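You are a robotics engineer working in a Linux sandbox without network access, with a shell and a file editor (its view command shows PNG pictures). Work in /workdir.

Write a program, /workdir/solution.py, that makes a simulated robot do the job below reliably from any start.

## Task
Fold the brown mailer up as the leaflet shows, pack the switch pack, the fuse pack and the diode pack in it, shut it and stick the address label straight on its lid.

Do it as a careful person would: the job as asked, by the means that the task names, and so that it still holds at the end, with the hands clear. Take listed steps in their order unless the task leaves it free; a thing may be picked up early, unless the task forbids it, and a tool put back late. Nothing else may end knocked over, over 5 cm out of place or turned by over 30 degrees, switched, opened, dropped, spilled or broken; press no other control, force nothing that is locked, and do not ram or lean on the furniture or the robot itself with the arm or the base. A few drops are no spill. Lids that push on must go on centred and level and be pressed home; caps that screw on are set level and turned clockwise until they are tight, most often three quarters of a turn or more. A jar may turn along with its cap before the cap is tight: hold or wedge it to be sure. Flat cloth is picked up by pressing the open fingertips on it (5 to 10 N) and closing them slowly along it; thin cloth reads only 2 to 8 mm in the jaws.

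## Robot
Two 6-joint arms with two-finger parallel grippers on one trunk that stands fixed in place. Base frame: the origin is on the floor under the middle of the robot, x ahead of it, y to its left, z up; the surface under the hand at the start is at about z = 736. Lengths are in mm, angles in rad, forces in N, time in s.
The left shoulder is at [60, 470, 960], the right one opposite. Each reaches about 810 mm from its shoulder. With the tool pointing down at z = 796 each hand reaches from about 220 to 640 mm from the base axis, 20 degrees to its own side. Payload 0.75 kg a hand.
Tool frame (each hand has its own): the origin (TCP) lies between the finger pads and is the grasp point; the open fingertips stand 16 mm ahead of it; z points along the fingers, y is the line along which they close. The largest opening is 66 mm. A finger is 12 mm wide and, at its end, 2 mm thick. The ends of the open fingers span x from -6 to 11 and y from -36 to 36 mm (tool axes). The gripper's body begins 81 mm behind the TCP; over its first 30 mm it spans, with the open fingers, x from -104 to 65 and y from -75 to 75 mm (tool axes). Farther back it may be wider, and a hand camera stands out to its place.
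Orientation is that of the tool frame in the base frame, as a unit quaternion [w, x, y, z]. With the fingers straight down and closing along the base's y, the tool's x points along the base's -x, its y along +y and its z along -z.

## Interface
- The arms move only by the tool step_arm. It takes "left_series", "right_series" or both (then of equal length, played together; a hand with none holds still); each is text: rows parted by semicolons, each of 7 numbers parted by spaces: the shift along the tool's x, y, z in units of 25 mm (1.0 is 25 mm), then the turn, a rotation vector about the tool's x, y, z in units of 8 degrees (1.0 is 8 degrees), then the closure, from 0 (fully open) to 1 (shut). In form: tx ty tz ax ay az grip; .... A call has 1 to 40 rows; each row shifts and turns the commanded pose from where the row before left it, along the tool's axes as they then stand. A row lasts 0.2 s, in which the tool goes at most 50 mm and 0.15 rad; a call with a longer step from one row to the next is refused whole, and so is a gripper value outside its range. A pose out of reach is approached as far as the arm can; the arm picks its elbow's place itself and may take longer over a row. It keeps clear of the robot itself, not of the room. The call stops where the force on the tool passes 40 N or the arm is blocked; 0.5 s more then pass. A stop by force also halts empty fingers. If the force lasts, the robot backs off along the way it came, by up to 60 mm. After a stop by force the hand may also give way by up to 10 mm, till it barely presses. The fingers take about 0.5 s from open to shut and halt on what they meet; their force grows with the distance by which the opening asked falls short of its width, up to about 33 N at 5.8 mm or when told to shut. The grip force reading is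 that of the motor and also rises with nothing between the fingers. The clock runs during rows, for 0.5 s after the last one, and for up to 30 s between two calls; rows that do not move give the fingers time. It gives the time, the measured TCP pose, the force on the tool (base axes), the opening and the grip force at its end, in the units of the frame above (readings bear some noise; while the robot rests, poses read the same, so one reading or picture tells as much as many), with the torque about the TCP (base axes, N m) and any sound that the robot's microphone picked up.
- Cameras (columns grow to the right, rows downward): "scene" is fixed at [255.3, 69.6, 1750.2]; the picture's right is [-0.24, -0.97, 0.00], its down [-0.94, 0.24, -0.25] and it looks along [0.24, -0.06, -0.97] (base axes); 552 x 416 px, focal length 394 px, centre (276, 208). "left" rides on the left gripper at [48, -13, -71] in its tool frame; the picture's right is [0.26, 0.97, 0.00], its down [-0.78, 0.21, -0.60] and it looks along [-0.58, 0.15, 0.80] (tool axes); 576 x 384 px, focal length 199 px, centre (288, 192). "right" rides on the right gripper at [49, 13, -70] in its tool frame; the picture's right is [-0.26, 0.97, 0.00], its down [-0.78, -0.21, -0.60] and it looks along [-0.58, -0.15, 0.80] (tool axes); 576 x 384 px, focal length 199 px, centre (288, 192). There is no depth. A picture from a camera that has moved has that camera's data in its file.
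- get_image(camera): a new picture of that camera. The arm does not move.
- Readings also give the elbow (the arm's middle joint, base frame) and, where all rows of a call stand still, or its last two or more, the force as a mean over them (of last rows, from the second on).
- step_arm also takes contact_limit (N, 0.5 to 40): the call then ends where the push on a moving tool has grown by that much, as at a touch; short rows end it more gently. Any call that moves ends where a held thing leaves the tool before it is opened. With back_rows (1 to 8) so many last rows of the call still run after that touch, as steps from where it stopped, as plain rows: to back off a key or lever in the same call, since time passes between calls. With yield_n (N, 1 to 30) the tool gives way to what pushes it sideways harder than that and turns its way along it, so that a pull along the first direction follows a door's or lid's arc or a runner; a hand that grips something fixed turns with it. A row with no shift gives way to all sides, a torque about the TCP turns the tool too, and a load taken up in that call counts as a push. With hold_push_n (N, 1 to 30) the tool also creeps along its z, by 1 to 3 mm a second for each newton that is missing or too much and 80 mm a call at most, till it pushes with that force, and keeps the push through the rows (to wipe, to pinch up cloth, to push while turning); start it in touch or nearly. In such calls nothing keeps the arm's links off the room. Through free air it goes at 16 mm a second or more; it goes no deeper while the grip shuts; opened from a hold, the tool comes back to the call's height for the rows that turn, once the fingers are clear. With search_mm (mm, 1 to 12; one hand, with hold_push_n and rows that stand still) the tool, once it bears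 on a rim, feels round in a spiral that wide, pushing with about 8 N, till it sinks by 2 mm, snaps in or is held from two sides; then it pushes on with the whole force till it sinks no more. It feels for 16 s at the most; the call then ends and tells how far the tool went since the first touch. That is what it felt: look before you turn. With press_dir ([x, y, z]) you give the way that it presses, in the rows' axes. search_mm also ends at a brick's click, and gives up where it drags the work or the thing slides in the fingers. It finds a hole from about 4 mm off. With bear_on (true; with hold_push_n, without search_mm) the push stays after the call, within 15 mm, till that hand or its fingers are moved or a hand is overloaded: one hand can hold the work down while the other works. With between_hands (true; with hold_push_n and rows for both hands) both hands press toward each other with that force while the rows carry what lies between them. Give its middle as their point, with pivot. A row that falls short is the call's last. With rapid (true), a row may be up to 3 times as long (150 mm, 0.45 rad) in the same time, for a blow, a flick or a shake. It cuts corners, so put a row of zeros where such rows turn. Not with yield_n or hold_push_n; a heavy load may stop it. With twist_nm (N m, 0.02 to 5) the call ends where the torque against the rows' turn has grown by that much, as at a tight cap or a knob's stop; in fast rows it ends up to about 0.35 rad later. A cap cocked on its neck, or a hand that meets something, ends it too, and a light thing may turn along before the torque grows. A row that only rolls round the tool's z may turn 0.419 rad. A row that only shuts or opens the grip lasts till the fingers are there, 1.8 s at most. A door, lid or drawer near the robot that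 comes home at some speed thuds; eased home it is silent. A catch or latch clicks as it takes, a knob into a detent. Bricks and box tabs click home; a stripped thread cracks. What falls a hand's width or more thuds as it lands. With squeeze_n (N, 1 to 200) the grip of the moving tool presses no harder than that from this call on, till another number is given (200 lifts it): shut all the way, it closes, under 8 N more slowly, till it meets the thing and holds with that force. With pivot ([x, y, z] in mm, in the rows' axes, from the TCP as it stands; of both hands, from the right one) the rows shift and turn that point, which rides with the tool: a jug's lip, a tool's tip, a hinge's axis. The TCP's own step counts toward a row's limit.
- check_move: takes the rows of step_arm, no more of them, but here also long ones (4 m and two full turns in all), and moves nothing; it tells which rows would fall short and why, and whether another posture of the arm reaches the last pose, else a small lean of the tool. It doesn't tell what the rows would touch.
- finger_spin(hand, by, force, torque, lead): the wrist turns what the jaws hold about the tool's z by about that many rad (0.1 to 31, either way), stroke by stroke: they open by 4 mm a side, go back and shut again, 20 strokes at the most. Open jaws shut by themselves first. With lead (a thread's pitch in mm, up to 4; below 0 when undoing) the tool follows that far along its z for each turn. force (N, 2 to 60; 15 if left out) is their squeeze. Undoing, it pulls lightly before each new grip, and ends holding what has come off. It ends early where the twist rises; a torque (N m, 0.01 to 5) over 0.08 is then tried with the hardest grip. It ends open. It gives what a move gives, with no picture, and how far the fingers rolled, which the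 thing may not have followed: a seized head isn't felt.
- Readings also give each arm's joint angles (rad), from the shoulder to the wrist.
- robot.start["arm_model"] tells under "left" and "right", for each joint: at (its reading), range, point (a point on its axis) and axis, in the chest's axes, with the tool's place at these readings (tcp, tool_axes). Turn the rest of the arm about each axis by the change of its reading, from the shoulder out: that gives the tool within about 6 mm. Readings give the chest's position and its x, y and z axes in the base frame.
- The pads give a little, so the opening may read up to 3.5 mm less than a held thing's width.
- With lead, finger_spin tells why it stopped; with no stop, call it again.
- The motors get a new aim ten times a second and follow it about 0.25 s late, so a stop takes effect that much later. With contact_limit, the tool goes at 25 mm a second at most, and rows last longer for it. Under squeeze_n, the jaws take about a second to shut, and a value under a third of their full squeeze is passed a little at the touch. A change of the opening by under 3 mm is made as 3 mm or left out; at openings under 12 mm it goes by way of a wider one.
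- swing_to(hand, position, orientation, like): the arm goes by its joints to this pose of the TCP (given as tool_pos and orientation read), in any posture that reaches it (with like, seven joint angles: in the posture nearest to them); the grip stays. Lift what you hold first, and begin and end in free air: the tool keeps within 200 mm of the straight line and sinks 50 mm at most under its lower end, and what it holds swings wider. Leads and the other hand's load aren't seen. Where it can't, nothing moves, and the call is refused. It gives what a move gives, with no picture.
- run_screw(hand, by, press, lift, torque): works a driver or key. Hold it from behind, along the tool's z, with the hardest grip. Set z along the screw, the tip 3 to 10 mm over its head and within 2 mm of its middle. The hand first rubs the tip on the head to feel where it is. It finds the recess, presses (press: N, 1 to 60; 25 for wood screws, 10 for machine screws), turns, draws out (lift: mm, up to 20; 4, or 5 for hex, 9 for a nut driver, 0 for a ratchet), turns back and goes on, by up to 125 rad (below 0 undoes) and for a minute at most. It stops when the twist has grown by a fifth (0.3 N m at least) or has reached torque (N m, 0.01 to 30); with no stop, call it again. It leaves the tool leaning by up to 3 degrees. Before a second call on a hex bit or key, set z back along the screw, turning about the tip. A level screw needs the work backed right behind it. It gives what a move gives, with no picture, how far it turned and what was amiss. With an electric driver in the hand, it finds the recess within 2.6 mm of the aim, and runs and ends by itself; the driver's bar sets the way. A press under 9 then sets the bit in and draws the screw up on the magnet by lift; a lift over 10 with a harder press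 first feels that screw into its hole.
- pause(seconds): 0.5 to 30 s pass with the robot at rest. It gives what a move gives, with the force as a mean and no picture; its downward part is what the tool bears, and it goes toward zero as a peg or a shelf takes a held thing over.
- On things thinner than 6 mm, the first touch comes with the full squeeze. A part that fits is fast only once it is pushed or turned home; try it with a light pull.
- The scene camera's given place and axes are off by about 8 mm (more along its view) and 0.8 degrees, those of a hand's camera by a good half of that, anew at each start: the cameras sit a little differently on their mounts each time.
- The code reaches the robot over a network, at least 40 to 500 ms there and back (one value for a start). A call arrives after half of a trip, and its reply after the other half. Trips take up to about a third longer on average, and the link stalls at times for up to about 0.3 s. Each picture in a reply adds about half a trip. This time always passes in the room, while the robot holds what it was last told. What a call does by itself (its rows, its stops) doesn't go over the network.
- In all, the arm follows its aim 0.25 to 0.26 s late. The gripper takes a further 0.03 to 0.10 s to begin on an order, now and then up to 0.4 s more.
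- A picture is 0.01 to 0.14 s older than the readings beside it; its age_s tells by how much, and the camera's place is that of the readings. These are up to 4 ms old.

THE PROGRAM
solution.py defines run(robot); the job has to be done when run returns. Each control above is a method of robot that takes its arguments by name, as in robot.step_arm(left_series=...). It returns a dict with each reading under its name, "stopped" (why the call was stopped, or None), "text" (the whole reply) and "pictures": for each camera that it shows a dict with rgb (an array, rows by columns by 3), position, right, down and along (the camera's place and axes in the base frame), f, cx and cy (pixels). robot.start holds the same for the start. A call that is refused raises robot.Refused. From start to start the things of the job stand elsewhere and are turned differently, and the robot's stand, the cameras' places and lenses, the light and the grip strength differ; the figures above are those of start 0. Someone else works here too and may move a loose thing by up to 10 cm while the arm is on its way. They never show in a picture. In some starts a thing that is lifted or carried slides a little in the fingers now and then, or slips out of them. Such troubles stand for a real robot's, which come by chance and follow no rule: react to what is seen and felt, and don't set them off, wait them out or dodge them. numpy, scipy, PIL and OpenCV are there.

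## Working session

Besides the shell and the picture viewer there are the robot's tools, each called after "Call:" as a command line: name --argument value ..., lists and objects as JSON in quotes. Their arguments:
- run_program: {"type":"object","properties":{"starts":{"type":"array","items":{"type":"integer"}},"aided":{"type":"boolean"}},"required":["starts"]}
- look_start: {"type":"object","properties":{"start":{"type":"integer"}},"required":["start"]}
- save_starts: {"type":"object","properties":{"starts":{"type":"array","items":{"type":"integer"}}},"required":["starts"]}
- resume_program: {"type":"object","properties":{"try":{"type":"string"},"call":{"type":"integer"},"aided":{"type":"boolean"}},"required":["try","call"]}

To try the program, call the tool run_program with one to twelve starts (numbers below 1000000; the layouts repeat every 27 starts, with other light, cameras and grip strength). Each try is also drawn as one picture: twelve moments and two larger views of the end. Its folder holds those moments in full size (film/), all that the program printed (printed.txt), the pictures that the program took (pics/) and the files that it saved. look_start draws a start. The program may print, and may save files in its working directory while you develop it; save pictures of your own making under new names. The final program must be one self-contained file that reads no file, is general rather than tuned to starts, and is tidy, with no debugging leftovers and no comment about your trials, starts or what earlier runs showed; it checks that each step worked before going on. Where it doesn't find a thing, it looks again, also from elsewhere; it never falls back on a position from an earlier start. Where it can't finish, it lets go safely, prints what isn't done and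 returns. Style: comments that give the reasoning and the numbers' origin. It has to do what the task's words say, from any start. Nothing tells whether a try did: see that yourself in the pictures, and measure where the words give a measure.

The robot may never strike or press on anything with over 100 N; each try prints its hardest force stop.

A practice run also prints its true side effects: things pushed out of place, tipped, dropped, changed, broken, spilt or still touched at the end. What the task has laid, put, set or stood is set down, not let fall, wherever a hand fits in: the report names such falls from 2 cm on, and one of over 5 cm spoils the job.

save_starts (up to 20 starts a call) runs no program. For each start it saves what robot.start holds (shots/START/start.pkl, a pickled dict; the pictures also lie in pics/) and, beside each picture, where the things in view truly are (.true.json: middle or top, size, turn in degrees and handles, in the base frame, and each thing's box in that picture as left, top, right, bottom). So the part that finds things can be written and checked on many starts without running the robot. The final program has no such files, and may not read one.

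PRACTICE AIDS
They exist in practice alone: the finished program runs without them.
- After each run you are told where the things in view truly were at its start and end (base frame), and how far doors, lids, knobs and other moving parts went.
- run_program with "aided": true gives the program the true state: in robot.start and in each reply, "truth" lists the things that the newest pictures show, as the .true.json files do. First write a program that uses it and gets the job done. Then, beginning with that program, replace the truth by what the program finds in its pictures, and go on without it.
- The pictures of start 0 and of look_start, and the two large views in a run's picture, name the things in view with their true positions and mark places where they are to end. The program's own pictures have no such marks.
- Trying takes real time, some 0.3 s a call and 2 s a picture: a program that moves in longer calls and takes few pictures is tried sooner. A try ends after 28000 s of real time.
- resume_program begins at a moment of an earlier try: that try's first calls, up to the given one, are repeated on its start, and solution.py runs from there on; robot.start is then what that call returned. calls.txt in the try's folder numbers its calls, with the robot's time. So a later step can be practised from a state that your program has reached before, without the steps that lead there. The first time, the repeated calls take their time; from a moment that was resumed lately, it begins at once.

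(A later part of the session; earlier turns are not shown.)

```bash
cd /workdir; cat src/60_bench.py; cat dev/looks.py dev/v1.py dev/v2.py; ps aux | grep -c mock; cat all.sh; ls -la /tmp/all.txt
```

```text
# ---------------------------------------------------------------------------
# The bench: knowing where things are, and getting about among them
# ---------------------------------------------------------------------------

# With these joints a hand hangs in front of its shoulder, out of the scene camera's way.
PARKED = np.array([0.0, -0.09, 1.78, 0.0, 1.45, 0.0])
# How large the errors in Arm.set_errors are expected to be, from the robot's description.
ERROR_SIZES = np.repeat([0.03, 0.03, 0.008, 4.0, 0.005, 3.0], 3)


class Bench:
    def __init__(self, robot):
        self.rig = Rig(robot)
        self.random = np.random.default_rng(0)
        self.mailer = self.room = None
        self.things = {}  # the poses of the label and the packs, as long as they lie about
        self.delivered = set()
        self.latched = set()  # the sides whose tabs have clicked home

    @property
    def shape(self):
        return self.mailer.at(np.eye(4))

    # Getting about

    def clearance(self, arm, joints, gap, other_balls):
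        """By posture, the arm's gaps to the mailer, the table, the other things, the other arm and the trunk."""
        balls = arm.balls(joints, gap)
        return np.stack([(self.mailer.distance(balls[..., :3]) - balls[..., 3]).min(-1),
                         (balls[..., 2] - balls[..., 3]).min(-1) - self.rig.table_z, self.room.clearance(balls),
                         balls_apart(balls, other_balls), 3 * trunk_gap(arm.shoulder, arm.tool(joints))], -1)

    def route(self, arm, goal, gap, other_balls, wanted=30.0):
        """Joints that lead to the goal and keep clear of everything, or None.  Detours
        lift the arm at the shoulder near either end and, failing that, stray at random."""
        lift = -np.eye(6)[1]
        detours = [[]] + [[arm.q + a * lift, goal + b * lift] for a, b in
                          sorted(itertools.product((0.0, 0.12, 0.3, 0.55), repeat=2), key=sum)[1:]]
        stray = self.random.normal(size=(120, 3, 6)) * [0.2, 0.1, 0.25, 0.2, 0.2, 0.2]
        detours += [[arm.q + a + 0.15 * lift, (arm.q + goal) / 2 + b + 0.5 * lift, goal + c + 0.15 * lift]
                    for a, b, c in stray]
        best = (np.inf, None)
        for detour in detours:
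            stops = [arm.q, *(np.clip(q, JOINT_LOW, JOINT_HIGH) for q in detour), goal]
            joints = np.concatenate([[arm.q]] + [joint_line(a, b) for a, b in zip(stops, stops[1:])])
            fine = ndimage.zoom(joints, (3, 1), order=1, mode='nearest')
            clear = np.min([self.clearance(arm, fine, g, other_balls) for g in {arm.gap, gap}], 0)
            # Near its ends the route cannot be much clearer than they are.
            way = np.r_[0, np.cumsum(norm(np.diff(arm.tool(fine)[:, :3, 3], axis=0)))][:, None]
            needed = np.minimum(wanted, np.minimum(clear[0] + 0.15 * way, clear[-1] + 0.15 * (way[-1] - way)))
            lack = (needed - clear).max()
            if lack < best[0] and np.all(clear > (clear[[0, -1]] - 2).min(0, initial=8)):
                best = (lack, joints[1:])
                if lack < 3:
                    break
        return best[1]

    def travel(self, goals, wanted=30.0):
        """Bring one or both arms to their goals, each given as (joints, opening)."""
        goals = {arm: (q, arm.gap if arm.load else gap) for arm, (q, gap) in goals.items()}
        for order in itertools.permutations(goals):
            standing = {arm: arm.balls(arm.q, arm.gap) for arm in self.rig.arms}
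            paths = []
            for arm in order:
                standing[arm] = arm.balls(*goals[arm])
                if balls_apart(*standing.values()) < 0:
                    break
                joints = self.route(arm, *goals[arm], standing[self.rig.other(arm)], wanted)
                if joints is None:
                    break
                arm.trim = np.zeros(6)  # it belonged to the old posture
                paths.append(Path(arm).through(joints, goals[arm][1], NO_PUSH).wait())
            else:
                steps = np.arange(max(len(path.rows) for path in paths))
                swept = [path.arm.balls(np.array([row.q for row in path.rows]).take(steps, 0, mode='clip'), OPEN)
                         for path in paths]
                for together in [paths] if balls_apart(swept[0], swept[-1]).min() > 25 else zip(paths):
                    self.rig.move(*together)
                for path in paths:
                    if len(path.rows) > 4:
                        path.arm.learn()
                return
        raise Setback('there is no clear way for the arms')

    def park(self, *arms):
        self.travel({arm: (PARKED, OPEN) for arm in arms or self.rig.arms})

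    def viewpoints(self, arm, target, distances, clear=40.0, elevations=(40, 88)):
        """Random postures in which the hand's camera has the target in the part
        of its picture that the fingers leave free."""
        count = 1500
        axes = leaning(*self.random.uniform([0, elevations[0], 0], [360, elevations[1], 360], (count, 3)).T)
        aim = turn(X, self.random.uniform(-25, -5, count)) @ turn(Y, self.random.uniform(-15, 15, count))
        camera = shift(target) @ axes @ shift(np.outer(self.random.uniform(*distances, count), -Z)) @ aim
        joints = arm.solve(camera @ inverse(arm.mount))
        joints = joints[(joint_margin(joints) > 0.1) & (abs(joints[:, 3]) < 1.6)]
        other = self.rig.other(arm)
        return joints[self.clearance(arm, joints, OPEN, other.balls(other.q, other.gap)).min(-1) > clear]

    # Finding things

    def survey(self, view):
        """Find the packs, the label and the obstacles in a scene picture taken with the arms parked."""
        self.things = {name: spot_loose(view, name, self.rig.table_z)[1] for name in LOOKS}
        self.room = Room(view, self.mailer, self.things)

    def calibrate(self):
        """The flat blank is a target of known shape.  Pictures of it from many postures
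        give each arm's errors, the table's height and the scene camera's true pose."""
        rig = self.rig
        scene = rig.view()
        score, self.mailer = search(scene, Mailer(shift([450, -130, rig.table_z])), 300, range(0, 360, 4))
        if score < 0.6:
            raise Setback('the blank is not in sight')
        self.survey(scene)
        sightings = {arm: self.sight_blank(arm) for arm in rig.arms}

        def misfit(x):
            rows = [x[4:]]
            for arm, errors in zip(rig.arms, x[4:].reshape(2, -1)):
                arm.set_errors(errors * ERROR_SIZES)
                readings, cameras, weights = sightings[arm]
                off = twist_of(inverse(lying(*x[:4]) @ cameras) @ arm.tool(readings + arm.zero) @ arm.mount)
                rows.append(np.einsum('nij,nj->ni', weights, off).ravel())
            return np.concatenate(rows)

        first = np.r_[self.mailer.pose[:3, 3], yaw_of(self.mailer.pose), np.zeros(2 * len(ERROR_SIZES))]
        best = optimize.least_squares(misfit, first, loss='soft_l1', f_scale=2.0).x
        scatter = np.sqrt(np.mean(misfit(best) ** 2))
        for arm in rig.arms:
            arm.q = arm.joints()
        rig.table_z, self.mailer = best[2], Mailer(lying(*best[:4]))
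        scene = rig.view()
        self.locate_camera(scene, 40)
        rig.scene_pose = scene.pose = self.mailer.pose @ scene.pose
        self.survey(scene)
        return scatter

    def locate_camera(self, view, spread):
        """Give the view its pose in the flat blank's frame."""
        _, seen = search(view, self.mailer, spread, yaw_of(self.mailer.pose) + np.arange(-10, 11, 2))
        view.pose = inverse(seen.pose) @ view.pose
        return fit_camera(view, Mailer())

    def sight_blank(self, arm, count=11):
        """Joint readings, camera poses in the blank's frame and their weights, from postures far apart."""
        postures = np.concatenate([self.viewpoints(arm, apply(self.mailer.pose, [x, y, 0]), (170, 330), 70, (30, 88))
                                   for x, y in ((0, 0), (0, 140), (-80, 40), (80, 40))])
        chosen = [arm.q]
        for _ in range(count):
            apart = norm((postures[:, None] - chosen) * [3, 3, 3, 1.2, 1.5, 0.6]).min(1)
            chosen.append(postures[apart.argmax()])
        sightings, chosen = [], chosen[1:]
        while chosen:
            self.travel({arm: (chosen.pop(np.argmin(norm(np.array(chosen) - arm.q))), OPEN)}, wanted=60)
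            view = self.rig.view(arm)
            information, fitting = self.locate_camera(view, 70)
            if fitting > 70:
                # The encoders' steps alone leave 1.5 mrad and 0.4 mm.
                doubt = np.linalg.inv(information) + np.diag(np.repeat([0.0015, 0.4], 3) ** 2)
                sightings.append((arm.joints() - arm.zero, view.pose, np.linalg.cholesky(np.linalg.inv(doubt)).T))
        self.park(arm)
        if len(sightings) < 6:
            raise Setback(f'the {arm.name} camera saw too little of the blank')
        return tuple(map(np.array, zip(*sightings)))

    def look(self, *arms):
        """Bring the mailer's pose up to date from the scene camera and these arms' cameras."""
        for arm in self.rig.arms:
            arm.foot = arm.usual_foot
        views = [self.rig.view(arm) for arm in (None, *arms)]
        _, found = search(views[0], self.mailer, 130, yaw_of(self.mailer.pose) + np.arange(-30, 31, 3))
        if norm(found.pose[:3, 3] - self.mailer.pose[:3, 3]) > 8 or abs(yaw_of(inverse(found.pose) @ self.mailer.pose)) > 4:
            self.mailer = found
        self.mailer, _ = fit_mailer(views[:1], self.mailer, (5, 3, 2))
        self.mailer, fitting = fit_mailer(views, self.mailer)
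        # What is left of an arm's errors in this posture shows in how far its camera had to give.
        for arm, view in zip(arms, views[1:]):
            arm.foot = view.pose @ inverse(arm.tool() @ arm.mount) @ arm.foot
        return fitting

    def inspect(self, names):
        """Look at these panels with both hands' cameras, from the nearest postures that show them well."""
        target = np.concatenate([self.mailer.corners(name) for name in names]).mean(0)
        for arm in sorted(self.rig.arms, key=lambda arm: -norm(arm.tool()[:3, 3] - target)):
            postures = self.viewpoints(arm, target, (190, 290), 60, (35, 70))
            if len(postures) and not arm.load:
                self.travel({arm: (postures[norm(postures - arm.q).argmin()], OPEN)})
        self.look(*self.rig.arms)
"""the looks of a run: looks(run) -> list of dict(n, step, inspect, cams=[(file,name,pose)], true Mailer, before Mailer)"""
import sys,os,glob,gzip,json,pickle; sys.path[:0]=['/workdir','/workdir/dev']
from lib import *; from lp import entries; from PIL import Image
SHORT={'bottom':'tip','front wall':'F','back wall':'B','right front ear':'RFe','right back ear':'RBe','left front ear':'LFe','left back ear':'LBe','right outer wall':'Ro','right wall top':'Rt','right inner wall':'Ri','left outer wall':'Lo','left wall top':'Lt','left inner wall':'Li','lid':'lid','right wing':'Rw','left wing':'Lw','tuck':'tuck'}
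def looks(run):
    d=f'/workdir/runs/{run}'; c=f'{d}/looks.pkl'
    if os.path.exists(c): return pickle.load(open(c,'rb'))
    E=entries(run); S=sorted(glob.glob(d+'/state_*.gz'),key=lambda f:int(f.split('_')[-1][:-3])); st=pickle.load(gzip.open(S[0]))
    F=sorted(glob.glob(d+'/pics/*.png'),key=lambda f:int(os.path.basename(f).split('_')[0])); G=[n for n in E if E[n]['call']=='get_image']; F=dict(zip(G,F[-len(G):]))
    folds={int(l.split()[0]):l for l in open(d+'/log.txt') if ' FOLD ' in l or ' DELIVER ' in l}
    out=[]; last=None
    for n,e in E.items():
        if e['call']!='get_image': last=e; continue
        name=e['camera']; assert F[n].endswith(name+'.png'),(n,F[n])
        if n<=st['n'] or last is None: continue
        if name=='scene': out.append(dict(n=n,cams=[],belief=e['mailer'],run=run)); pose=st['rig']['scene_pose']
        elif not out or out[-1]['n']!=n-1: continue
        else:
            sent,q,sense,push,zero,trim,foot,mount=e['cmd'][name]
            rep=pose_of(Rotation.from_quat(np.roll(last[name+'_orientation'],-1)).as_matrix(),last[name+'_tool_pos'])
            pose=foot@forward(SHOULDER[name],backward(SHOULDER[name],rep)+zero)@mount
        o=out[-1]; o['n']=n; o['cams'].append((F[n],name,pose,st['rig']['table_colours'][name])); m,A=e['true']; A=dict(A,bottom=m['tilt']*(m['tilt']>3))
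        P=lying(*m['centre'][:2],st['rig']['table_z'],m['yaw']); o['true']=(P@shift(-51.5*(1-cosd(A['bottom']))*Y),A)
        o['things']={t['name']:t for t in e.get('truth') or [] if 'pack' in t['name'] or 'address' in t['name']} if name=='scene' else o['things']
        l=next((l for k,l in folds.items() if k>=n),'? ? ? ? ?'); o['step']=' '.join(w for w in l.split('->')[0].split()[4:] if len(w)>1 and w[0]!='@'); o['inspect']=n in folds and '@' in l
    pickle.dump(out,open(c,'wb')); return out
def views(o):
    V=[]
    for f,name,pose,table in o['cams']:
        p=json.load(open(f[:-3]+'json')); p['rgb']=np.array(Image.open(f).convert('RGB')); v=View(p,pose,table); v.raw=p['rgb']; v.name=name; V.append(v)
    return V
def overlay(V,Ms,size=330):
    T=[]
    for v in V:
        px=np.concatenate([v.project(Ms[0].corners(n)) for n in NAMES]); H,W=v.raw.shape[:2]
        lo=np.clip(px.min(0)-12,0,[W-40,H-40]).astype(int); hi=np.clip(px.max(0)+12,lo+40,[W,H]).astype(int); k=size/(hi-lo).max()
        im=np.zeros((size,size,3),np.uint8); c=cv2.resize(v.raw[lo[1]:hi[1],lo[0]:hi[0]],None,fx=k,fy=k,interpolation=cv2.INTER_CUBIC)[:size,:size]; im[:c.shape[0],:c.shape[1]]=c
        for M,col in zip(Ms[1:],[(0,255,0),(255,0,0)]):
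            for p in (visible_edges(v,M).pixel[::2]-lo+.5)*k-.5: cv2.circle(im,tuple(map(int,np.rint(p))),0,col)
        T.append(im)
    return np.hstack(T+[0*T[0]]*(3-len(T)))
def show(rows,f='s'): Image.fromarray(np.vstack(rows)).save(f'/workdir/v/{f}.png')
from looks import *
import time
nb=panel_at(EDGE_POINT+0.8*EDGE_NORMAL); PAR=np.array([NAMES.index(PANELS[n].parent) if PANELS[n].parent else -2 for n in NAMES]+[-2])
EDGE_HINGE=np.where(PAR[EDGE_PANEL]==nb,EDGE_PANEL,np.where(PAR[nb]==EDGE_PANEL,nb,-1))
def prep(v,s=0.9):
    L=np.log(v.rgb+0.15); gx,gy=(cv2.Sobel(L,-1,*d,scale=1/8) for d in((1,0),(0,1)))
    v.J=cv2.GaussianBlur(np.dstack([(a*b).mean(2) for a,b in((gx,gx),(gx,gy),(gy,gy))]),(0,0),s)
    v.dark=cv2.dilate(((v.grey<0.5)&(v.warmth<0.4)&~v.table).astype(np.uint8),np.ones((1,1)))
def rims(view,M):
    bent=np.array([*M.angles.values(),90])[EDGE_HINGE]>30
    frames=M.frames[EDGE_PANEL[bent]]
    middle,out,face=apply(frames,EDGE_POINT[bent]),rotate(frames,EDGE_NORMAL[bent]),frames[:,:3,2]
    px=view.project(middle); t=view.project(middle+4*np.cross(face,out))-px
    _,cov=M.cast(view.eye,middle-out)
    keep=(cov>-3)&(px>3).all(1)&(px<2*view.centre-3).all(1)
    return px[keep],t[keep],EDGE_PANEL[bent][keep],EDGE_HINGE[bent][keep]
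def samp(im,px): return cv2.remap(im,px[None].astype(np.float32),None,cv2.INTER_LINEAR)[0]
def feats(v,M):
    px,t,pan,h=rims(v,M)
    if not len(px): return np.zeros((0,7))
    u=unit(t); J=samp(v.J,px); al=J[:,0]*u[:,0]**2+2*J[:,1]*u[:,0]*u[:,1]+J[:,2]*u[:,1]**2; ac=J[:,0]+J[:,2]-al
    n=u[:,::-1]*[1,-1]; c=v.card.astype(np.float32); s=samp(c,px+4*n)+samp(c,px-4*n)
    return np.c_[np.sqrt(np.maximum(ac,0)),np.sqrt(np.maximum(al,0)),s,pan,h,norm(t),np.full(len(px),v.name=='scene')]
if __name__=='__main__':
    T=[];W=[]; rng=np.random.default_rng(0)
    for r in (2,3,5,6,9):
        for o in looks(f'101_start{r}'):
            if not o['inspect']: continue
            V=views(o); M,_=fit_mailer(V,Mailer(*o['true']))
            for v in V:
                prep(v); T.append(feats(v,M)); W.append(feats(v,M.at(M.pose@lying(*rng.normal(0,14,2),0,rng.normal(0,20)))))
    T=np.vstack(T);W=np.vstack(W); np.set_printoptions(suppress=True,precision=1,linewidth=200)
    eb=[0,.006,.012,.02,.03,.045,.07,.1,1]; rb=[0,.7,1,1.5,2.5,4,99]
    for nm,f in(('card-card cut hand',lambda X:(X[:,2]>1.5)&(X[:,4]<0)&(X[:,6]==0)),('card-card crease hand',lambda X:(X[:,2]>1.5)&(X[:,4]>=0)&(X[:,6]==0)),('card-card cut scene',lambda X:(X[:,2]>1.5)&(X[:,4]<0)&(X[:,6]==1)),('card-other',lambda X:abs(X[:,2]-1)<.5)):
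        H=[np.histogram2d(X[f(X),0],X[f(X),0]/(X[f(X),1]+1e-5),[eb,rb])[0]+1 for X in(T,W)]; print(nm,H[0].sum()); H=[h/h.sum() for h in H]
        print(np.c_[np.log(H[0]/H[1]),100*H[0].sum(1),100*H[1].sum(1)])
from v1 import *
def prep2(v):
    prep(v); v.kind=np.dstack([v.card,v.table]).astype(np.float32)
def likeness(v,M):
    px,t,pan,h=rims(v,M)
    if not len(px): return 0.
    u=unit(t); J=samp(v.J,px); al=np.maximum(J[:,0]*u[:,0]**2+2*J[:,1]*u[:,0]*u[:,1]+J[:,2]*u[:,1]**2,1e-8); ac=np.maximum(J[:,0]+J[:,2]-al,1e-8)
    n=u[:,::-1]*[1,-1]; card,table=(samp(v.kind,px+4*n)+samp(v.kind,px-4*n)).T
    llr=0.9*np.log(np.clip(ac/np.where(card>1.5,.03,.05)**2,.03,np.where(card>1.5,5,1.5)))+0.4*np.log(np.clip(ac/al/4,.12,6))
    llr=np.where(card>.5,llr,np.where(table>.5,np.minimum(llr,0),0))
    cell=(px//4)@[1,1000]; _,inv,c=np.unique(cell,return_inverse=True,return_counts=True)
    return (llr/c[inv]).sum()
def scan(V,M,name,vals): return np.array([[likeness(v,m) for v in V] for m in (M.bent({name:a}) for a in vals)])
KEY={'tip blank up':['front wall'],'fold front wall':['front wall','back wall'],'fold back wall':['back wall','lid'],'crease tuck flap':['tuck','lid'],'shut lid':['lid']}
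for s in SIDES:
    KEY.update({f'fold {s} back ear':[f'{s} back ear','back wall'],f'fold {s} front ear':[f'{s} front ear','front wall'],f'crease {s} wall top':[f'{s} wall top'],f'set {s} side up':side_panels(s),f'roll {s} side in':[f'{s} outer wall',f'{s} inner wall'],f'fold {s} wing':[f'{s} wing']})
if __name__=='__main__':
    R={}; t0=time.time(); k=0
    for r in (2,3,5,6,9):
        for o in looks(f'101_start{r}'):
            if not o['inspect'] or o['step'] not in KEY: continue
            V=views(o); M,_=fit_mailer(V,Mailer(*o['true'])); [prep2(v) for v in V]
            for name in KEY[o['step']]:
                a=np.arange(-6,110,2.); s=scan(V,M,name,a).sum(1); k+=len(a); d=a-M.angles[name]
                R.setdefault((o['step'].replace('right ','').replace('left ',''),SHORT[name].lstrip('RL')),[]).append(f'{d[s.argmax()]:.0f}/{s[abs(d)<4].max()-s[abs(d)>10].max():.0f}')
    for n,v in R.items(): print(*n,*v)
    print((time.time()-t0)/k)
5
#!/bin/bash
# all.sh tail [layouts]: mock over layouts
cd /workdir; python3 build.py dev/aid.py dev/$1.py || exit; L=${@:2}; [ -z "$L" ] && L=$(seq 0 26)
mkdir -p /tmp/allsol; cp solution.py /tmp/allsol/; export SOLDIR=/tmp/allsol OMP_NUM_THREADS=1 OPENBLAS_NUM_THREADS=1
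echo $L | tr ' ' '\n' | xargs -P${P:-2} -I{} sh -c 'timeout 500 python3 dev/mock.py {} >/dev/null 2>&1'
for s in $L; do f=/tmp/mock/$s/log.txt; if grep -q DONE $f; then echo -n "$s:d$(grep -c drag $f)t$(grep -c tow $f)s$(grep -c SETB $f) "; else echo -n "$s:FAIL[$(tail -1 $f | cut -d" " -f3- | sed "s/SETBACK //;s/there is no place.*/place/;s/the arms find no hold.*/hold/" | cut -c1-150)] "; fi; done
-rw-r--r-- 1 agent agent 0 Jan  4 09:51 /tmp/all.txt
```

```bash
cd /workdir; cat src/65_handling.py src/90_job.py
```

```text
# ---------------------------------------------------------------------------
# Handling the mailer
# ---------------------------------------------------------------------------

# Card grips the table about as hard as it is pressed on it, and a fingertip grips card a little better.
DRAGGING_FORCE = 13.0


class Handler(Bench):
    def keys(self, part):
        """A part's keys in the room, for the mailer as it is known now."""
        pose = self.mailer.pose if part.anchor is None else part.anchor
        return [key._replace(tool=pose @ key.tool, push=rotate(pose, key.push))
                for key in part.stroke.single(part.way, self.shape)]

    def path(self, part, keys):
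        path = Path(part.arm)
        for key in keys:
            path.line(key.tool, key.speed, fingertip(part.stroke.ways.finger[part.way], key.gap), key.gap, key.push)
            path.wait(key.wait)
        return path

    def approach(self, parts):
        """Bring the hands to their first keys.  Tells whether the mailer is still as it was."""
        firsts = {part.arm: self.keys(part)[0] for part in parts}
        self.travel({**{arm: (PARKED, OPEN) for arm in self.rig.arms},
                     **{arm: (arm.solve(key.tool), key.gap) for arm, key in firsts.items()}})
        before = self.mailer
        self.look(*firsts)
        return (Stations.apart(before.pose, self.mailer.pose) < 12
                and all(abs(before.angles[name] - self.mailer.angles[name]) < 10 for name in NAMES))

    def engage(self, task, later=(), together=0):
        """Make ready for a task.  Gives the arms' parts."""
        parts = self.arrange(task, later, together)
        if not self.approach(parts):
            raise Setback('the mailer has moved')
        return parts

    def arrange(self, task, later=(), together=0):
        """Slide the mailer, if need be, to where the task and later ones can be done."""
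        goal, shunned = None, []
        for _ in range(14):
            cost, parts = cast_task(self.room, self.rig.arms, task, self.mailer.pose)
            later, tasks = itertools.tee(later)
            if cost > 7 or goal is not None or any(cast_task(self.room, self.rig.arms, other, self.mailer.pose)[0] > 7
                                                   for other in itertools.islice(tasks, together)):
                stations = Stations(self.room, self.rig.arms, self.mailer, shunned)
                arrived = goal is not None and Stations.apart(stations.start, stations.poses[goal]) < 14
                if goal is None or stations.effort[goal] == np.inf or (arrived and not parts):
                    later, tasks = itertools.tee(later)
                    goal = stations.best_for(itertools.chain([task], tasks), self.random)
                if not parts or Stations.apart(stations.start, stations.poses[goal]) > 14:
                    track = stations.track(goal)
                    if not self.slide(track):
                        goal, shunned = None, shunned + [track[:3][-1]]
                    continue
            return parts
        raise Setback('the mailer does not get to where it can be worked on')

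    def reach_in(self, *parts):
        """The first two keys of a stroke are free of the card, so the aim can be corrected there."""
        for k, within in enumerate((4.0, 2.0)):
            self.rig.move(*[self.path(part, [self.keys(part)[k]]).wait() for part in parts])
            self.rig.settle(*[part.arm for part in parts], within=within)

    def take_hold(self, *parts):
        """Go as far as the third key.  The arms are stiff: if a push is to have the force meant,
        it has to be reckoned from the height at which the tip truly came to rest."""
        self.reach_in(*parts)
        self.rig.move(*[self.path(part, [self.keys(part)[2]]) for part in parts])
        pushing = [part.arm for part in parts if part.arm.push.any()]
        for arm in pushing:
            arm.trim[:3] = 0
        self.rig.move(*[Path(arm).by(Z * (apply(arm.tool(), TIP) - apply(arm.tool(arm.q), TIP))) for arm in pushing])

    def lift_off(self, *arms, gap=None):
        """Take the load off where the hands are, open them if a gap is given, and draw them back."""
        self.rig.move(*[Path(arm).through([arm.joints()], push=NO_PUSH).wait(gap=gap).wait(0.6 if gap else 0).by(8 * Z, 40)
                        .line(shift(25 * Z) @ arm.tool() @ shift(-20 * Z)) for arm in arms])

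    def let_go(self, arm):
        """Note that a hand has opened from its load."""
        arm.load, self.rig.squeeze = None, FULL_SQUEEZE

    def slide(self, track):
        """Slide the mailer along the track as far as one hold allows.  Tells whether there was a hold."""
        carry, parts, track = self.hold_for(track)
        if parts and self.approach(parts):
            carry(parts, np.concatenate([[self.mailer.pose], track[1:]]))
            self.look(*[part.arm for part in parts])
        return bool(parts)

    def hold_for(self, track):
        """The hold with which the mailer gets farthest: how it is used, its parts and its stretch of the track."""
        arms, shape = self.rig.arms, self.shape
        holds = [(self.tow, Task([stroke]), [arm], track) for stroke in handles(shape) for arm in arms[::-1]]
        spots, spread, middle = drag_spots(shape)
        if len(spots):
            both = Task([pressing(shape, spots, push=-DRAGGING_FORCE * Z)] * 2, no_nearer_than(spread))
            # One fingertip can shift the mailer but not turn it.
            one = Task([pressing(shape, [middle], push=-DRAGGING_FORCE * Z)])
            straight = np.r_[True, np.cumprod(abs(wrap(yaw_of(track[1:]) - yaw_of(track[1]))) < 5) > 0]
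            holds += [(self.drag, both, arms, track)]
            holds += [(self.drag, one, [arm], pose_of(track[0, :3, :3], track[straight, :3, 3])) for arm in arms]
        holds = [hold for hold in holds if not any(arm.load for arm in hold[2])]
        costs = [[holding_costs(self.room, *part, poses) for part in zip(users, task.strokes)] for _, task, users, poses in holds]
        for limit, least in ((5, min(len(track), 4)), (20, 2)):
            for count, ((carry, task, users, poses), cost) in itertools.product(range(len(track), least - 1, -1), zip(holds, costs)):
                if count <= len(poses) and Stations.apart(poses[0], poses[count - 1]) > 12:
                    cost, parts = pair_up(users, task, [c[count - 1] for c in cost], poses[:count][::-3])
                    if cost < limit:
                        return carry, parts, poses[:count]
        return None, None, track

    def drag(self, parts, track):
        """Drag the blank by the friction of fingertips, looking after every few steps whether it still follows."""
        self.take_hold(*parts)
        holds = {arm: inverse(track[0]) @ arm.tool(arm.q) for arm, *_ in parts}
        poses = Stations.in_steps(track, 10)
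        for first in range(0, len(poses) - 1, 6):
            leg, paths = poses[first:first + 7], [Path(arm) for arm in holds]
            for path, hold in zip(paths, holds.values()):
                for q, ahead in zip(path.arm.solve(leg[1:] @ hold), unit(np.diff(apply(leg @ hold, TIP), axis=0))):
                    path.through([q], push=DRAGGING_FORCE * (0.5 * ahead - Z))
            self.rig.move(*paths)
            self.mailer = self.mailer.at(leg[-1])
            self.look(*holds)
            if max(norm(apply(self.mailer.pose @ hold, TIP) - apply(arm.tool(), TIP)) for arm, hold in holds.items()) > 14:
                break
        self.lift_off(*holds)

    def tow(self, parts, track):
        """Take the mailer along by a flap.  That is lifted a little, so that the arm's sag does not press it on the table."""
        (part,), rig = parts, self.rig
        arm, keys = part.arm, self.keys(part)
        self.reach_in(part)
        tools = Stations.in_steps(track, 14) @ inverse(track[0]) @ keys[2].tool
        rig.move(self.path(part, keys[2:3]).by(4 * Z, 20).through(arm.solve(shift(4 * Z) @ tools)).by(-4 * Z, 20))
        self.mailer = self.mailer.at(track[-1])
        rig.move(self.path(part, self.keys(part)[3:]))

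    def recover(self):
        """After a setback: let go, get clear and look afresh."""
        for arm in self.rig.arms:
            tip = apply(arm.tool(), TIP)
            if self.mailer.distance(tip) < arm.gap / 2 + 10 or tip[2] < self.rig.table_z + 40:
                self.lift_off(arm, gap=max(arm.gap, 20 * (tip[2] > self.rig.table_z + 20)))
        self.park()
        self.look()

    def perform(self, parts, lift=0):
        """Make the first part's stroke while the other hand, if it has a part, holds the mailer."""
        worker, *holders = parts
        self.take_hold(*holders)
        holds = [self.keys(holder)[2] for holder in holders]
        for hold in holds:
            self.mailer = self.mailer.bent(hold.shape.angles)
            self.look(worker.arm)
        if lift:
            self.rig.move(*[Path(holder.arm).wait(push=NO_PUSH).by(lift * Z, 40) for holder in holders])
        self.take_hold(worker)
        if lift:
            self.rig.move(*[Path(holder.arm).by(-lift * Z, 30).wait(0.4, push=hold.push) for holder, hold in zip(holders, holds)])
        keys = self.keys(worker)
        found = worker.arm.tool(worker.arm.q) @ inverse(keys[2].tool)
        self.rig.move(self.path(worker, [key._replace(tool=found @ key.tool) for key in keys[3:]]))
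        for holder in holders:
            self.lift_off(holder.arm, gap=holder.stroke.keys[0].gap)
# ---------------------------------------------------------------------------
# The job
# ---------------------------------------------------------------------------

# task(shape) is what the hands do, outcome the angles at which the hinges usually come to rest after it,
# done(shape) the test of success, and action how the step is carried out, unless it is a plain stroke.
Step = namedtuple('Step', 'name task outcome done action', defaults=[None])
TRIES = 6


def past(limits):
    """The test whether any of these hinges is bent by more than its limit."""
    return lambda shape: any(shape.angles[name] > limit for name, limit in limits.items())


def tray_steps(latched):
    ears = {name: 30 for name in NAMES if name.endswith('ear')}
    yield Step('tip the blank up', tip_up, {'bottom': 42, 'back wall': 42}, lambda shape: shape.slope('front wall') > 22)
    yield Step('fold the front wall', fold_front_wall, {'bottom': 0, 'front wall': 80}, past({'front wall': 65, **ears}))
    yield Step('lay the blank down', lay_down, {'bottom': 0}, lambda shape: shape.angles['bottom'] < 10)
    yield Step('fold the back wall', fold_back_wall, {'back wall': 82}, past({'back wall': 68, **ears}))
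    for side in SIDES:
        outer, top, inner = side_panels(side)
        back, front = (f'{side} {end} ear' for end in ENDS)
        yield Step(f'fold the {back}', partial(fold_back_ear, side=side), {back: 85}, past({back: 68, outer: 22}))
        yield Step(f'crease the {top}', partial(crease_top, side=side), {top: 51}, lambda shape, name=inner: shape.slope(name) > 35)
        yield Step(f'fold the {front}', partial(fold_front_ear, side=side), {front: 88}, past({front: 68, outer: 22}))
        if side == 'right':
            yield Step(f'set the {side} side up', partial(roll_side, side=side), side_angles(side, 45, 75, 0), past({outer: 22}))
        rolled = dict.fromkeys((outer, top, inner, back, front, 'back wall', 'front wall'), 90)
        yield Step(f'roll the {side} side in', partial(roll_side, side=side), rolled, partial(Mailer.locked, side=side))
        yield Step(f'press the {side} side home', partial(press_side, side=side), rolled, lambda shape, side=side: side in latched)


def lid_steps():
    for side in SIDES:
        wing = f'{side} wing'
        yield Step(f'fold the {wing}', partial(fold_wing, side=side), {wing: 93}, past({wing: 85, 'lid': 60}))
    yield Step('crease the tuck flap', crease_tuck, {'tuck': 45}, past({'tuck': 30}))
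    yield Step('shut the lid', shut_lid, {'lid': 90, 'tuck': 90}, past({'lid': 68}))
    yield Step('press the lid home', press_lid, {'lid': 90, 'tuck': 90}, lambda shape: shape.shut)


class Job(Packer):
    def steps_left(self):
        steps = [*tray_steps(self.latched), *(self.carrying(f'pack the {name}', name) for name in PACK_PLACES),
                 *lid_steps(), self.carrying('stick the label on', 'label')]
        return [step for step in steps if not step.done(self.mailer)]

    def carrying(self, title, name):
        return Step(title, partial(self.errand, name=name), {}, lambda shape: name in self.delivered, partial(self.deliver, name))

    def fold(self, step, following):
        def later(shape):
            for other in following:
                yield other.task(shape)
                shape = shape.bent(other.outcome)

        task = step.task(self.shape)
        # Neither the tipped blank nor the shut box is easy to move, so the step after these is provided for at once.
        parts = self.engage(task, later(self.shape.bent(step.outcome)), together=step.task in (tip_up, shut_lid))
        clicks = self.rig.clicks
        try:
            self.perform(parts, task.lift)
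        finally:
            self.latched |= {side for side in SIDES if f'{side} inner wall' in step.outcome and self.rig.clicks > clicks}
        self.mailer = self.mailer.bent(step.outcome)
        self.inspect(list(step.outcome))

    def work(self):
        tries = Counter()
        while steps := self.steps_left():
            step = steps[0]
            tries[step.name] += 1
            if tries[step.name] > TRIES:
                raise GiveUp(f'{TRIES} tries to {step.name} have failed')
            try:
                if step.action:
                    step.action()
                else:
                    self.fold(step, steps[1:])
            except Setback as trouble:
                print(f'While trying to {step.name}: {trouble}.')
                self.recover()
```

```bash
cd /workdir; cat dev/hooks.py dev/aid.py dev/x_job.py j.sh go.sh
```

```text
# ---- development hooks (not part of the final program) ----
import pickle, time, os, sys, traceback, json
np.set_printoptions(suppress=True, linewidth=220, precision=1)
SHORT={'bottom':'tip','front wall':'F','back wall':'B','right front ear':'RFe','right back ear':'RBe','left front ear':'LFe','left back ear':'LBe','right outer wall':'Ro','right wall top':'Rt','right inner wall':'Ri','left outer wall':'Lo','left wall top':'Lt','left inner wall':'Li','lid':'lid','right wing':'Rw','left wing':'Lw','tuck':'tuck'}
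def tname(n): return 'brown mailer '+{'tuck':'tuck flap','right wing':'right lid wing','left wing':'left lid wing'}.get(n,n)
def astr(A): return ' '.join(f'{SHORT[k]}{v:.0f}' for k,v in A.items() if k in SHORT and abs(v)>1.5)
B=None
class Spy:
    def __init__(s,robot,n=0):
        s.r=robot; s.start=robot.start; s.Refused=robot.Refused; s.n=n; s.truth={}; s.fresh={}; s.f=open('log.txt','w',buffering=1); s.pk=open('log.pkl','wb'); s.t=0; s.t0=time.time(); s.note(robot.start)
        global SPY; SPY=s
    def note(s,r):
        s.fresh={t['name']:t for t in r.get('truth') or []}; s.truth.update(s.fresh); s.t=r.get('time',s.t)
    def __getattr__(s,k):
        if k.startswith('__'): raise AttributeError(k)
        def call(**kw):
            r=getattr(s.r,k)(**kw); s.n+=1; s.note(r)
            e={a:b for a,b in r.items() if a!='pictures'}; e.update(n=s.n,call=k,camera=kw.get('camera'),cmd=B and {a.name:(a.sent,a.q,a.sense,a.push,a.zero,a.trim,a.foot,a.mount) for a in B.rig.arms},mailer=B and B.mailer and (B.mailer.pose,B.mailer.angles),true=(s.truth.get('brown mailer'),s.angles()))
            pickle.dump(e,s.pk); s.pk.flush()
            if r.get('stopped'): log('STOP',r['stopped'][:150])
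            for l in r.get('text','').split('\n'):
                if 'heard' in l or 'short' in l: log('  >>',l[:200])
            return r
        return call
    def angles(s):
        A={n:s.truth[tname(n)]['now'] for n in NAMES if tname(n) in s.truth}; t=s.truth.get('brown mailer',{}).get('tilt',0)
        return dict(A,bottom=t*(t>12))
    def tstr(s):
        m=s.truth.get('brown mailer')
        return (f"M{[int(v) for v in m['centre']]}/{m['yaw']:.0f}/{m['tilt']:.0f} " if m else '')+astr(s.angles())
def log(*a): print(SPY.n,f'{SPY.t:.0f}s',*a,file=SPY.f)
def save(b,tag):
    rig=b.rig
    st=dict(n=SPY.n,truth=SPY.truth,arms=[dict(a.__dict__,load=a.load and (a.load.name,tuple(a.load.grip),a.load.width)) for a in rig.arms],rig={k:v for k,v in rig.__dict__.items() if k not in('robot','left','right','arms')},
            pose=b.mailer.pose,angles=b.mailer.angles,room=b.room.__dict__,rest={k:v for k,v in b.__dict__.items() if k not in('rig','mailer','room')})
    import gzip; pickle.dump(st,gzip.open(f'state_{SPY.n}.gz','wb',1)); log('SAVED',tag)
def load(b):
    """resume: find the saved state whose readings equal robot.start"""
    import gzip,glob
    me=os.getcwd().split('_')[-1]
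    for f in [os.environ['STATE']] if 'STATE' in os.environ else [f for f in open('/workdir/dev/resume.txt').read().split() if f.split('/')[0].split('_')[-1]==me]:
        st=pickle.load(gzip.open(f'/workdir/runs/{f}.gz' if '/' in f else f'/workdir/mock/{f}.gz'))
        if all(norm(np.subtract(st['arms'][0]['reply'][k],SPY.start[k]))<3 for k in('left_tool_pos','right_tool_pos')) and abs(st['arms'][0]['reply']['time']-SPY.start['time'])<10: break
    else: raise SystemExit('no state matches')
    SPY.n=st['n']; SPY.truth={**st['truth'],**SPY.truth}
    for a,d in zip(b.rig.arms,st['arms']): a.habits=np.zeros((2,6)); a.load=None; a.__dict__.update(d); a.load=a.load and Load(a.load[0],Ways(*a.load[1]),a.load[2])
    b.rig.clicks=0; b.rig.squeeze=200; b.delivered=set(); b.latched=set(); b.rig.__dict__.update(st['rig']); b.mailer=Mailer(st['pose'],st['angles']); b.room=Room.__new__(Room); b.room.__dict__.update(st['room']); b.__dict__.update(st['rest'])
    if 'things' not in st['rest']: b.things=dict(b.packs,label=b.label); del b.packs,b.label
def ps(p): return f'({p[0,3]:.1f},{p[1,3]:.1f})/{yaw_of(p):.1f}'
def wstr(p):
    w=p.stroke.ways; a=w.axes[p.way]; z=-a[:3,2]; az=heading(z); el=np.degrees(np.arcsin(np.clip(z[2],-1,1))); r=-yaw_of(inverse(leaning(az,el,0))@a)%360
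    return f'{p.arm.name[0].upper()}@{w.spot[p.way].round().astype(int).tolist()} az{az:.0f} el{el:.0f} r{r:.0f} f{w.follow[p.way]}'.replace(', ',',')
def tipm(b,arm,finger=0,gap=OPEN): return apply(inverse(b.mailer.pose)@arm.tool(),fingertip(finger,gap))
def fm(b,arm): return rotate(inverse(b.mailer.pose),arm.reading('wrist_force')).round()
def trace(cls,name,show):
    f=getattr(cls,name)
    def g(self,*a,**k):
        r=f(self,*a,**k); t=show(self,r,*a,**k)
        if t: log(name,t)
        return r
    setattr(cls,name,g)
_view=Rig.view
def _aided_view(self,arm=None):
    v=_view(self,arm)
    if B.mailer is not None: B.mailer=B.mailer.bent({k:v*(abs(v)>7) for k,v in SPY.angles().items()})
    return v
Rig.view=_aided_view
LAST=[0]; OUT=[{}]
def show_look(b,r,*a):
    t=SPY.tstr().replace(', ',',')
    if t!=LAST[0] and not any(x.push.any() for x in b.rig.arms): LAST[0]=t; return f'{ps(b.mailer.pose)} {t}'
trace(Bench,'look',show_look)
trace(Handler,'drag',lambda b,r,parts,track:ps(track[-1]))
trace(Handler,'engage',lambda b,r,*a,**k:' '.join(map(wstr,r)))
def begin(robot,cls):
    global B
    if robot.start['time']>1:
        B=b=cls.__new__(cls); b.rig=Rig.__new__(Rig); b.rig.robot=Spy(robot); b.rig.left,b.rig.right=b.rig.arms=[Arm.__new__(Arm) for _ in range(2)]; load(b)
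    else:
        B=b=cls(Spy(robot))
        b.rig.move(*[Path(a).through(joint_line(a.q,PARKED)) for a in b.rig.arms])
        log('scatter',b.calibrate(),ps(b.mailer.pose),b.rig.table_z,SPY.tstr()); save(b,'cal')
    return b
def run(robot):
    try: main(robot)
    except Exception: log(' < '.join(f'{f.name}:{f.lineno}' for f in traceback.extract_tb(sys.exc_info()[2])[::-1]),repr(sys.exc_info()[1]))
    raise SystemExit('test')
trace(Handler,'tow',lambda b,r,parts,track:wstr(parts[0])+ps(track[-1]))
def steps(b,STEPS,tries=2):
    for i,(t,tog,out,done) in enumerate(STEPS):
      for k in range(tries+1):
        if done(b.mailer.angles): break
        if k==tries: return
        def later():
            s=b.shape.bent(out)
            for t,_,o,_ in STEPS[i+1:]: yield t(s); s=s.bent(o)
        OUT[0]=out; task=t(b.shape); log('step',i,[len(k.ways.cost) for k in task.strokes])
        try:
            parts=b.engage(task,later(),tog)
            save(b,''); b.perform(parts,task.lift); b.look(*[p.arm for p in parts]); save(b,'')
        except Setback as e: log('SETBACK',i,e); b.recover()
    log('DONE')
def fine(name,rows=8):
    """log the true angles every few rows of this method"""
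    f=getattr(Handler,name)
    def g(b,*a,**k):
        global CALL_ROWS
        CALL_ROWS=rows; take=Rig.take; seen=[SPY.angles()]; o=[]
        def t(s,r):
            take(s,r); A=SPY.angles(); d={n:v for n,v in A.items() if abs(v-seen[0].get(n,0))>2.5}
            if d: seen[0].update(d); m=SPY.truth['brown mailer']; o.append(' '.join(f'{SHORT[k]}{v:.0f}' for k,v in d.items())+(f" T{m['tilt']:.0f}" if m['tilt']>1.5 else ''))
        Rig.take=t
        try: return f(b,*a,**k)
        finally:
            CALL_ROWS=40; Rig.take=take
            if o: log(name,'|'.join(o))
    setattr(Handler,name,g)
def tpk(b,n):
    t=SPY.truth['address label' if n=='label' else n]
    return f"{apply(inverse(b.mailer.pose),t['centre']).round().astype(int).tolist()}/{wrap(t['yaw']-yaw_of(b.mailer.pose),180):.0f}/{t.get('tilt',0):.0f}".replace(' ','')
trace(Packer,'pick_up',lambda b,r,n,p:f"{n} {wstr(p)} w{p.arm.reading('gripper_width')}")
trace(Packer,'reposition',lambda b,r,n,w:ps(b.things[n]))
trace(Packer,'find',lambda b,r,n:f'{n} {ps(inverse(b.mailer.pose)@r)} {tpk(b,n)}')
_fold=Job.fold; _deliver=Job.deliver; _perform=Job.perform
def fold(b,step,f):
    save(b,''); A=SPY.angles(); n=SPY.n; t=SPY.t; INFO[:]=[]
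    try: _fold(b,step,f)
    finally: log('FOLD',n,step.name.replace('the ',''),*INFO,'->',' '.join(f'{SHORT[k]}{v:.0f}' for k,v in SPY.angles().items() if abs(v-A.get(k,0))>2.5))
def perform(b,*a):
    save(b,''); INFO.append(f'@{SPY.n}'); _perform(b,*a)
def deliver(b,n):
    save(b,''); k=SPY.n; INFO[:]=[]
    try: _deliver(b,n)
    finally: log('DELIVER',k,n,*INFO)
INFO=[]
Job.fold=fold; Job.deliver=deliver; Job.perform=perform
trace(Handler,'drag',lambda b,r,parts,track:INFO.append('dD'[len(parts)-1]))
trace(Handler,'tow',lambda b,r,parts,track:INFO.append('t'))
def print(*a,file=None):
    import builtins
    builtins.print(*a,file=file) if file or not str(a[:1]).startswith("('While") else log('SETBACK',str(a[0]).split(': ',1)[-1])
def main(robot):
    b=begin(robot,Job); b.work(); b.park(); log('DONE',f'{time.time()-SPY.t0:.0f}s real')
#!/bin/bash
# j.sh [run prefix]: terse job logs
cd /workdir/runs; p=${1:-$(ls | tail -1 | cut -c1-3)}; for d in $p*; do echo "== $d"; grep -v -e SAVED -e ' look ' -e ' engage ' -e ' drag ' -e ' tow ' $d/log.txt | sed 's/^[0-9]* [0-9]*s \(FOLD\|DELIVER\) //' | tail -${N:-60} | cut -c1-${W:-130}; done
#!/bin/bash
# go.sh tail state : build and dry-run
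cd /workdir; [ -n "$2" ] && echo "${@:2}" > dev/resume.txt; python3 build.py dev/aid.py dev/$1.py && python3 dev/mock.py | tail -${N:-14} | cut -c1-200
```

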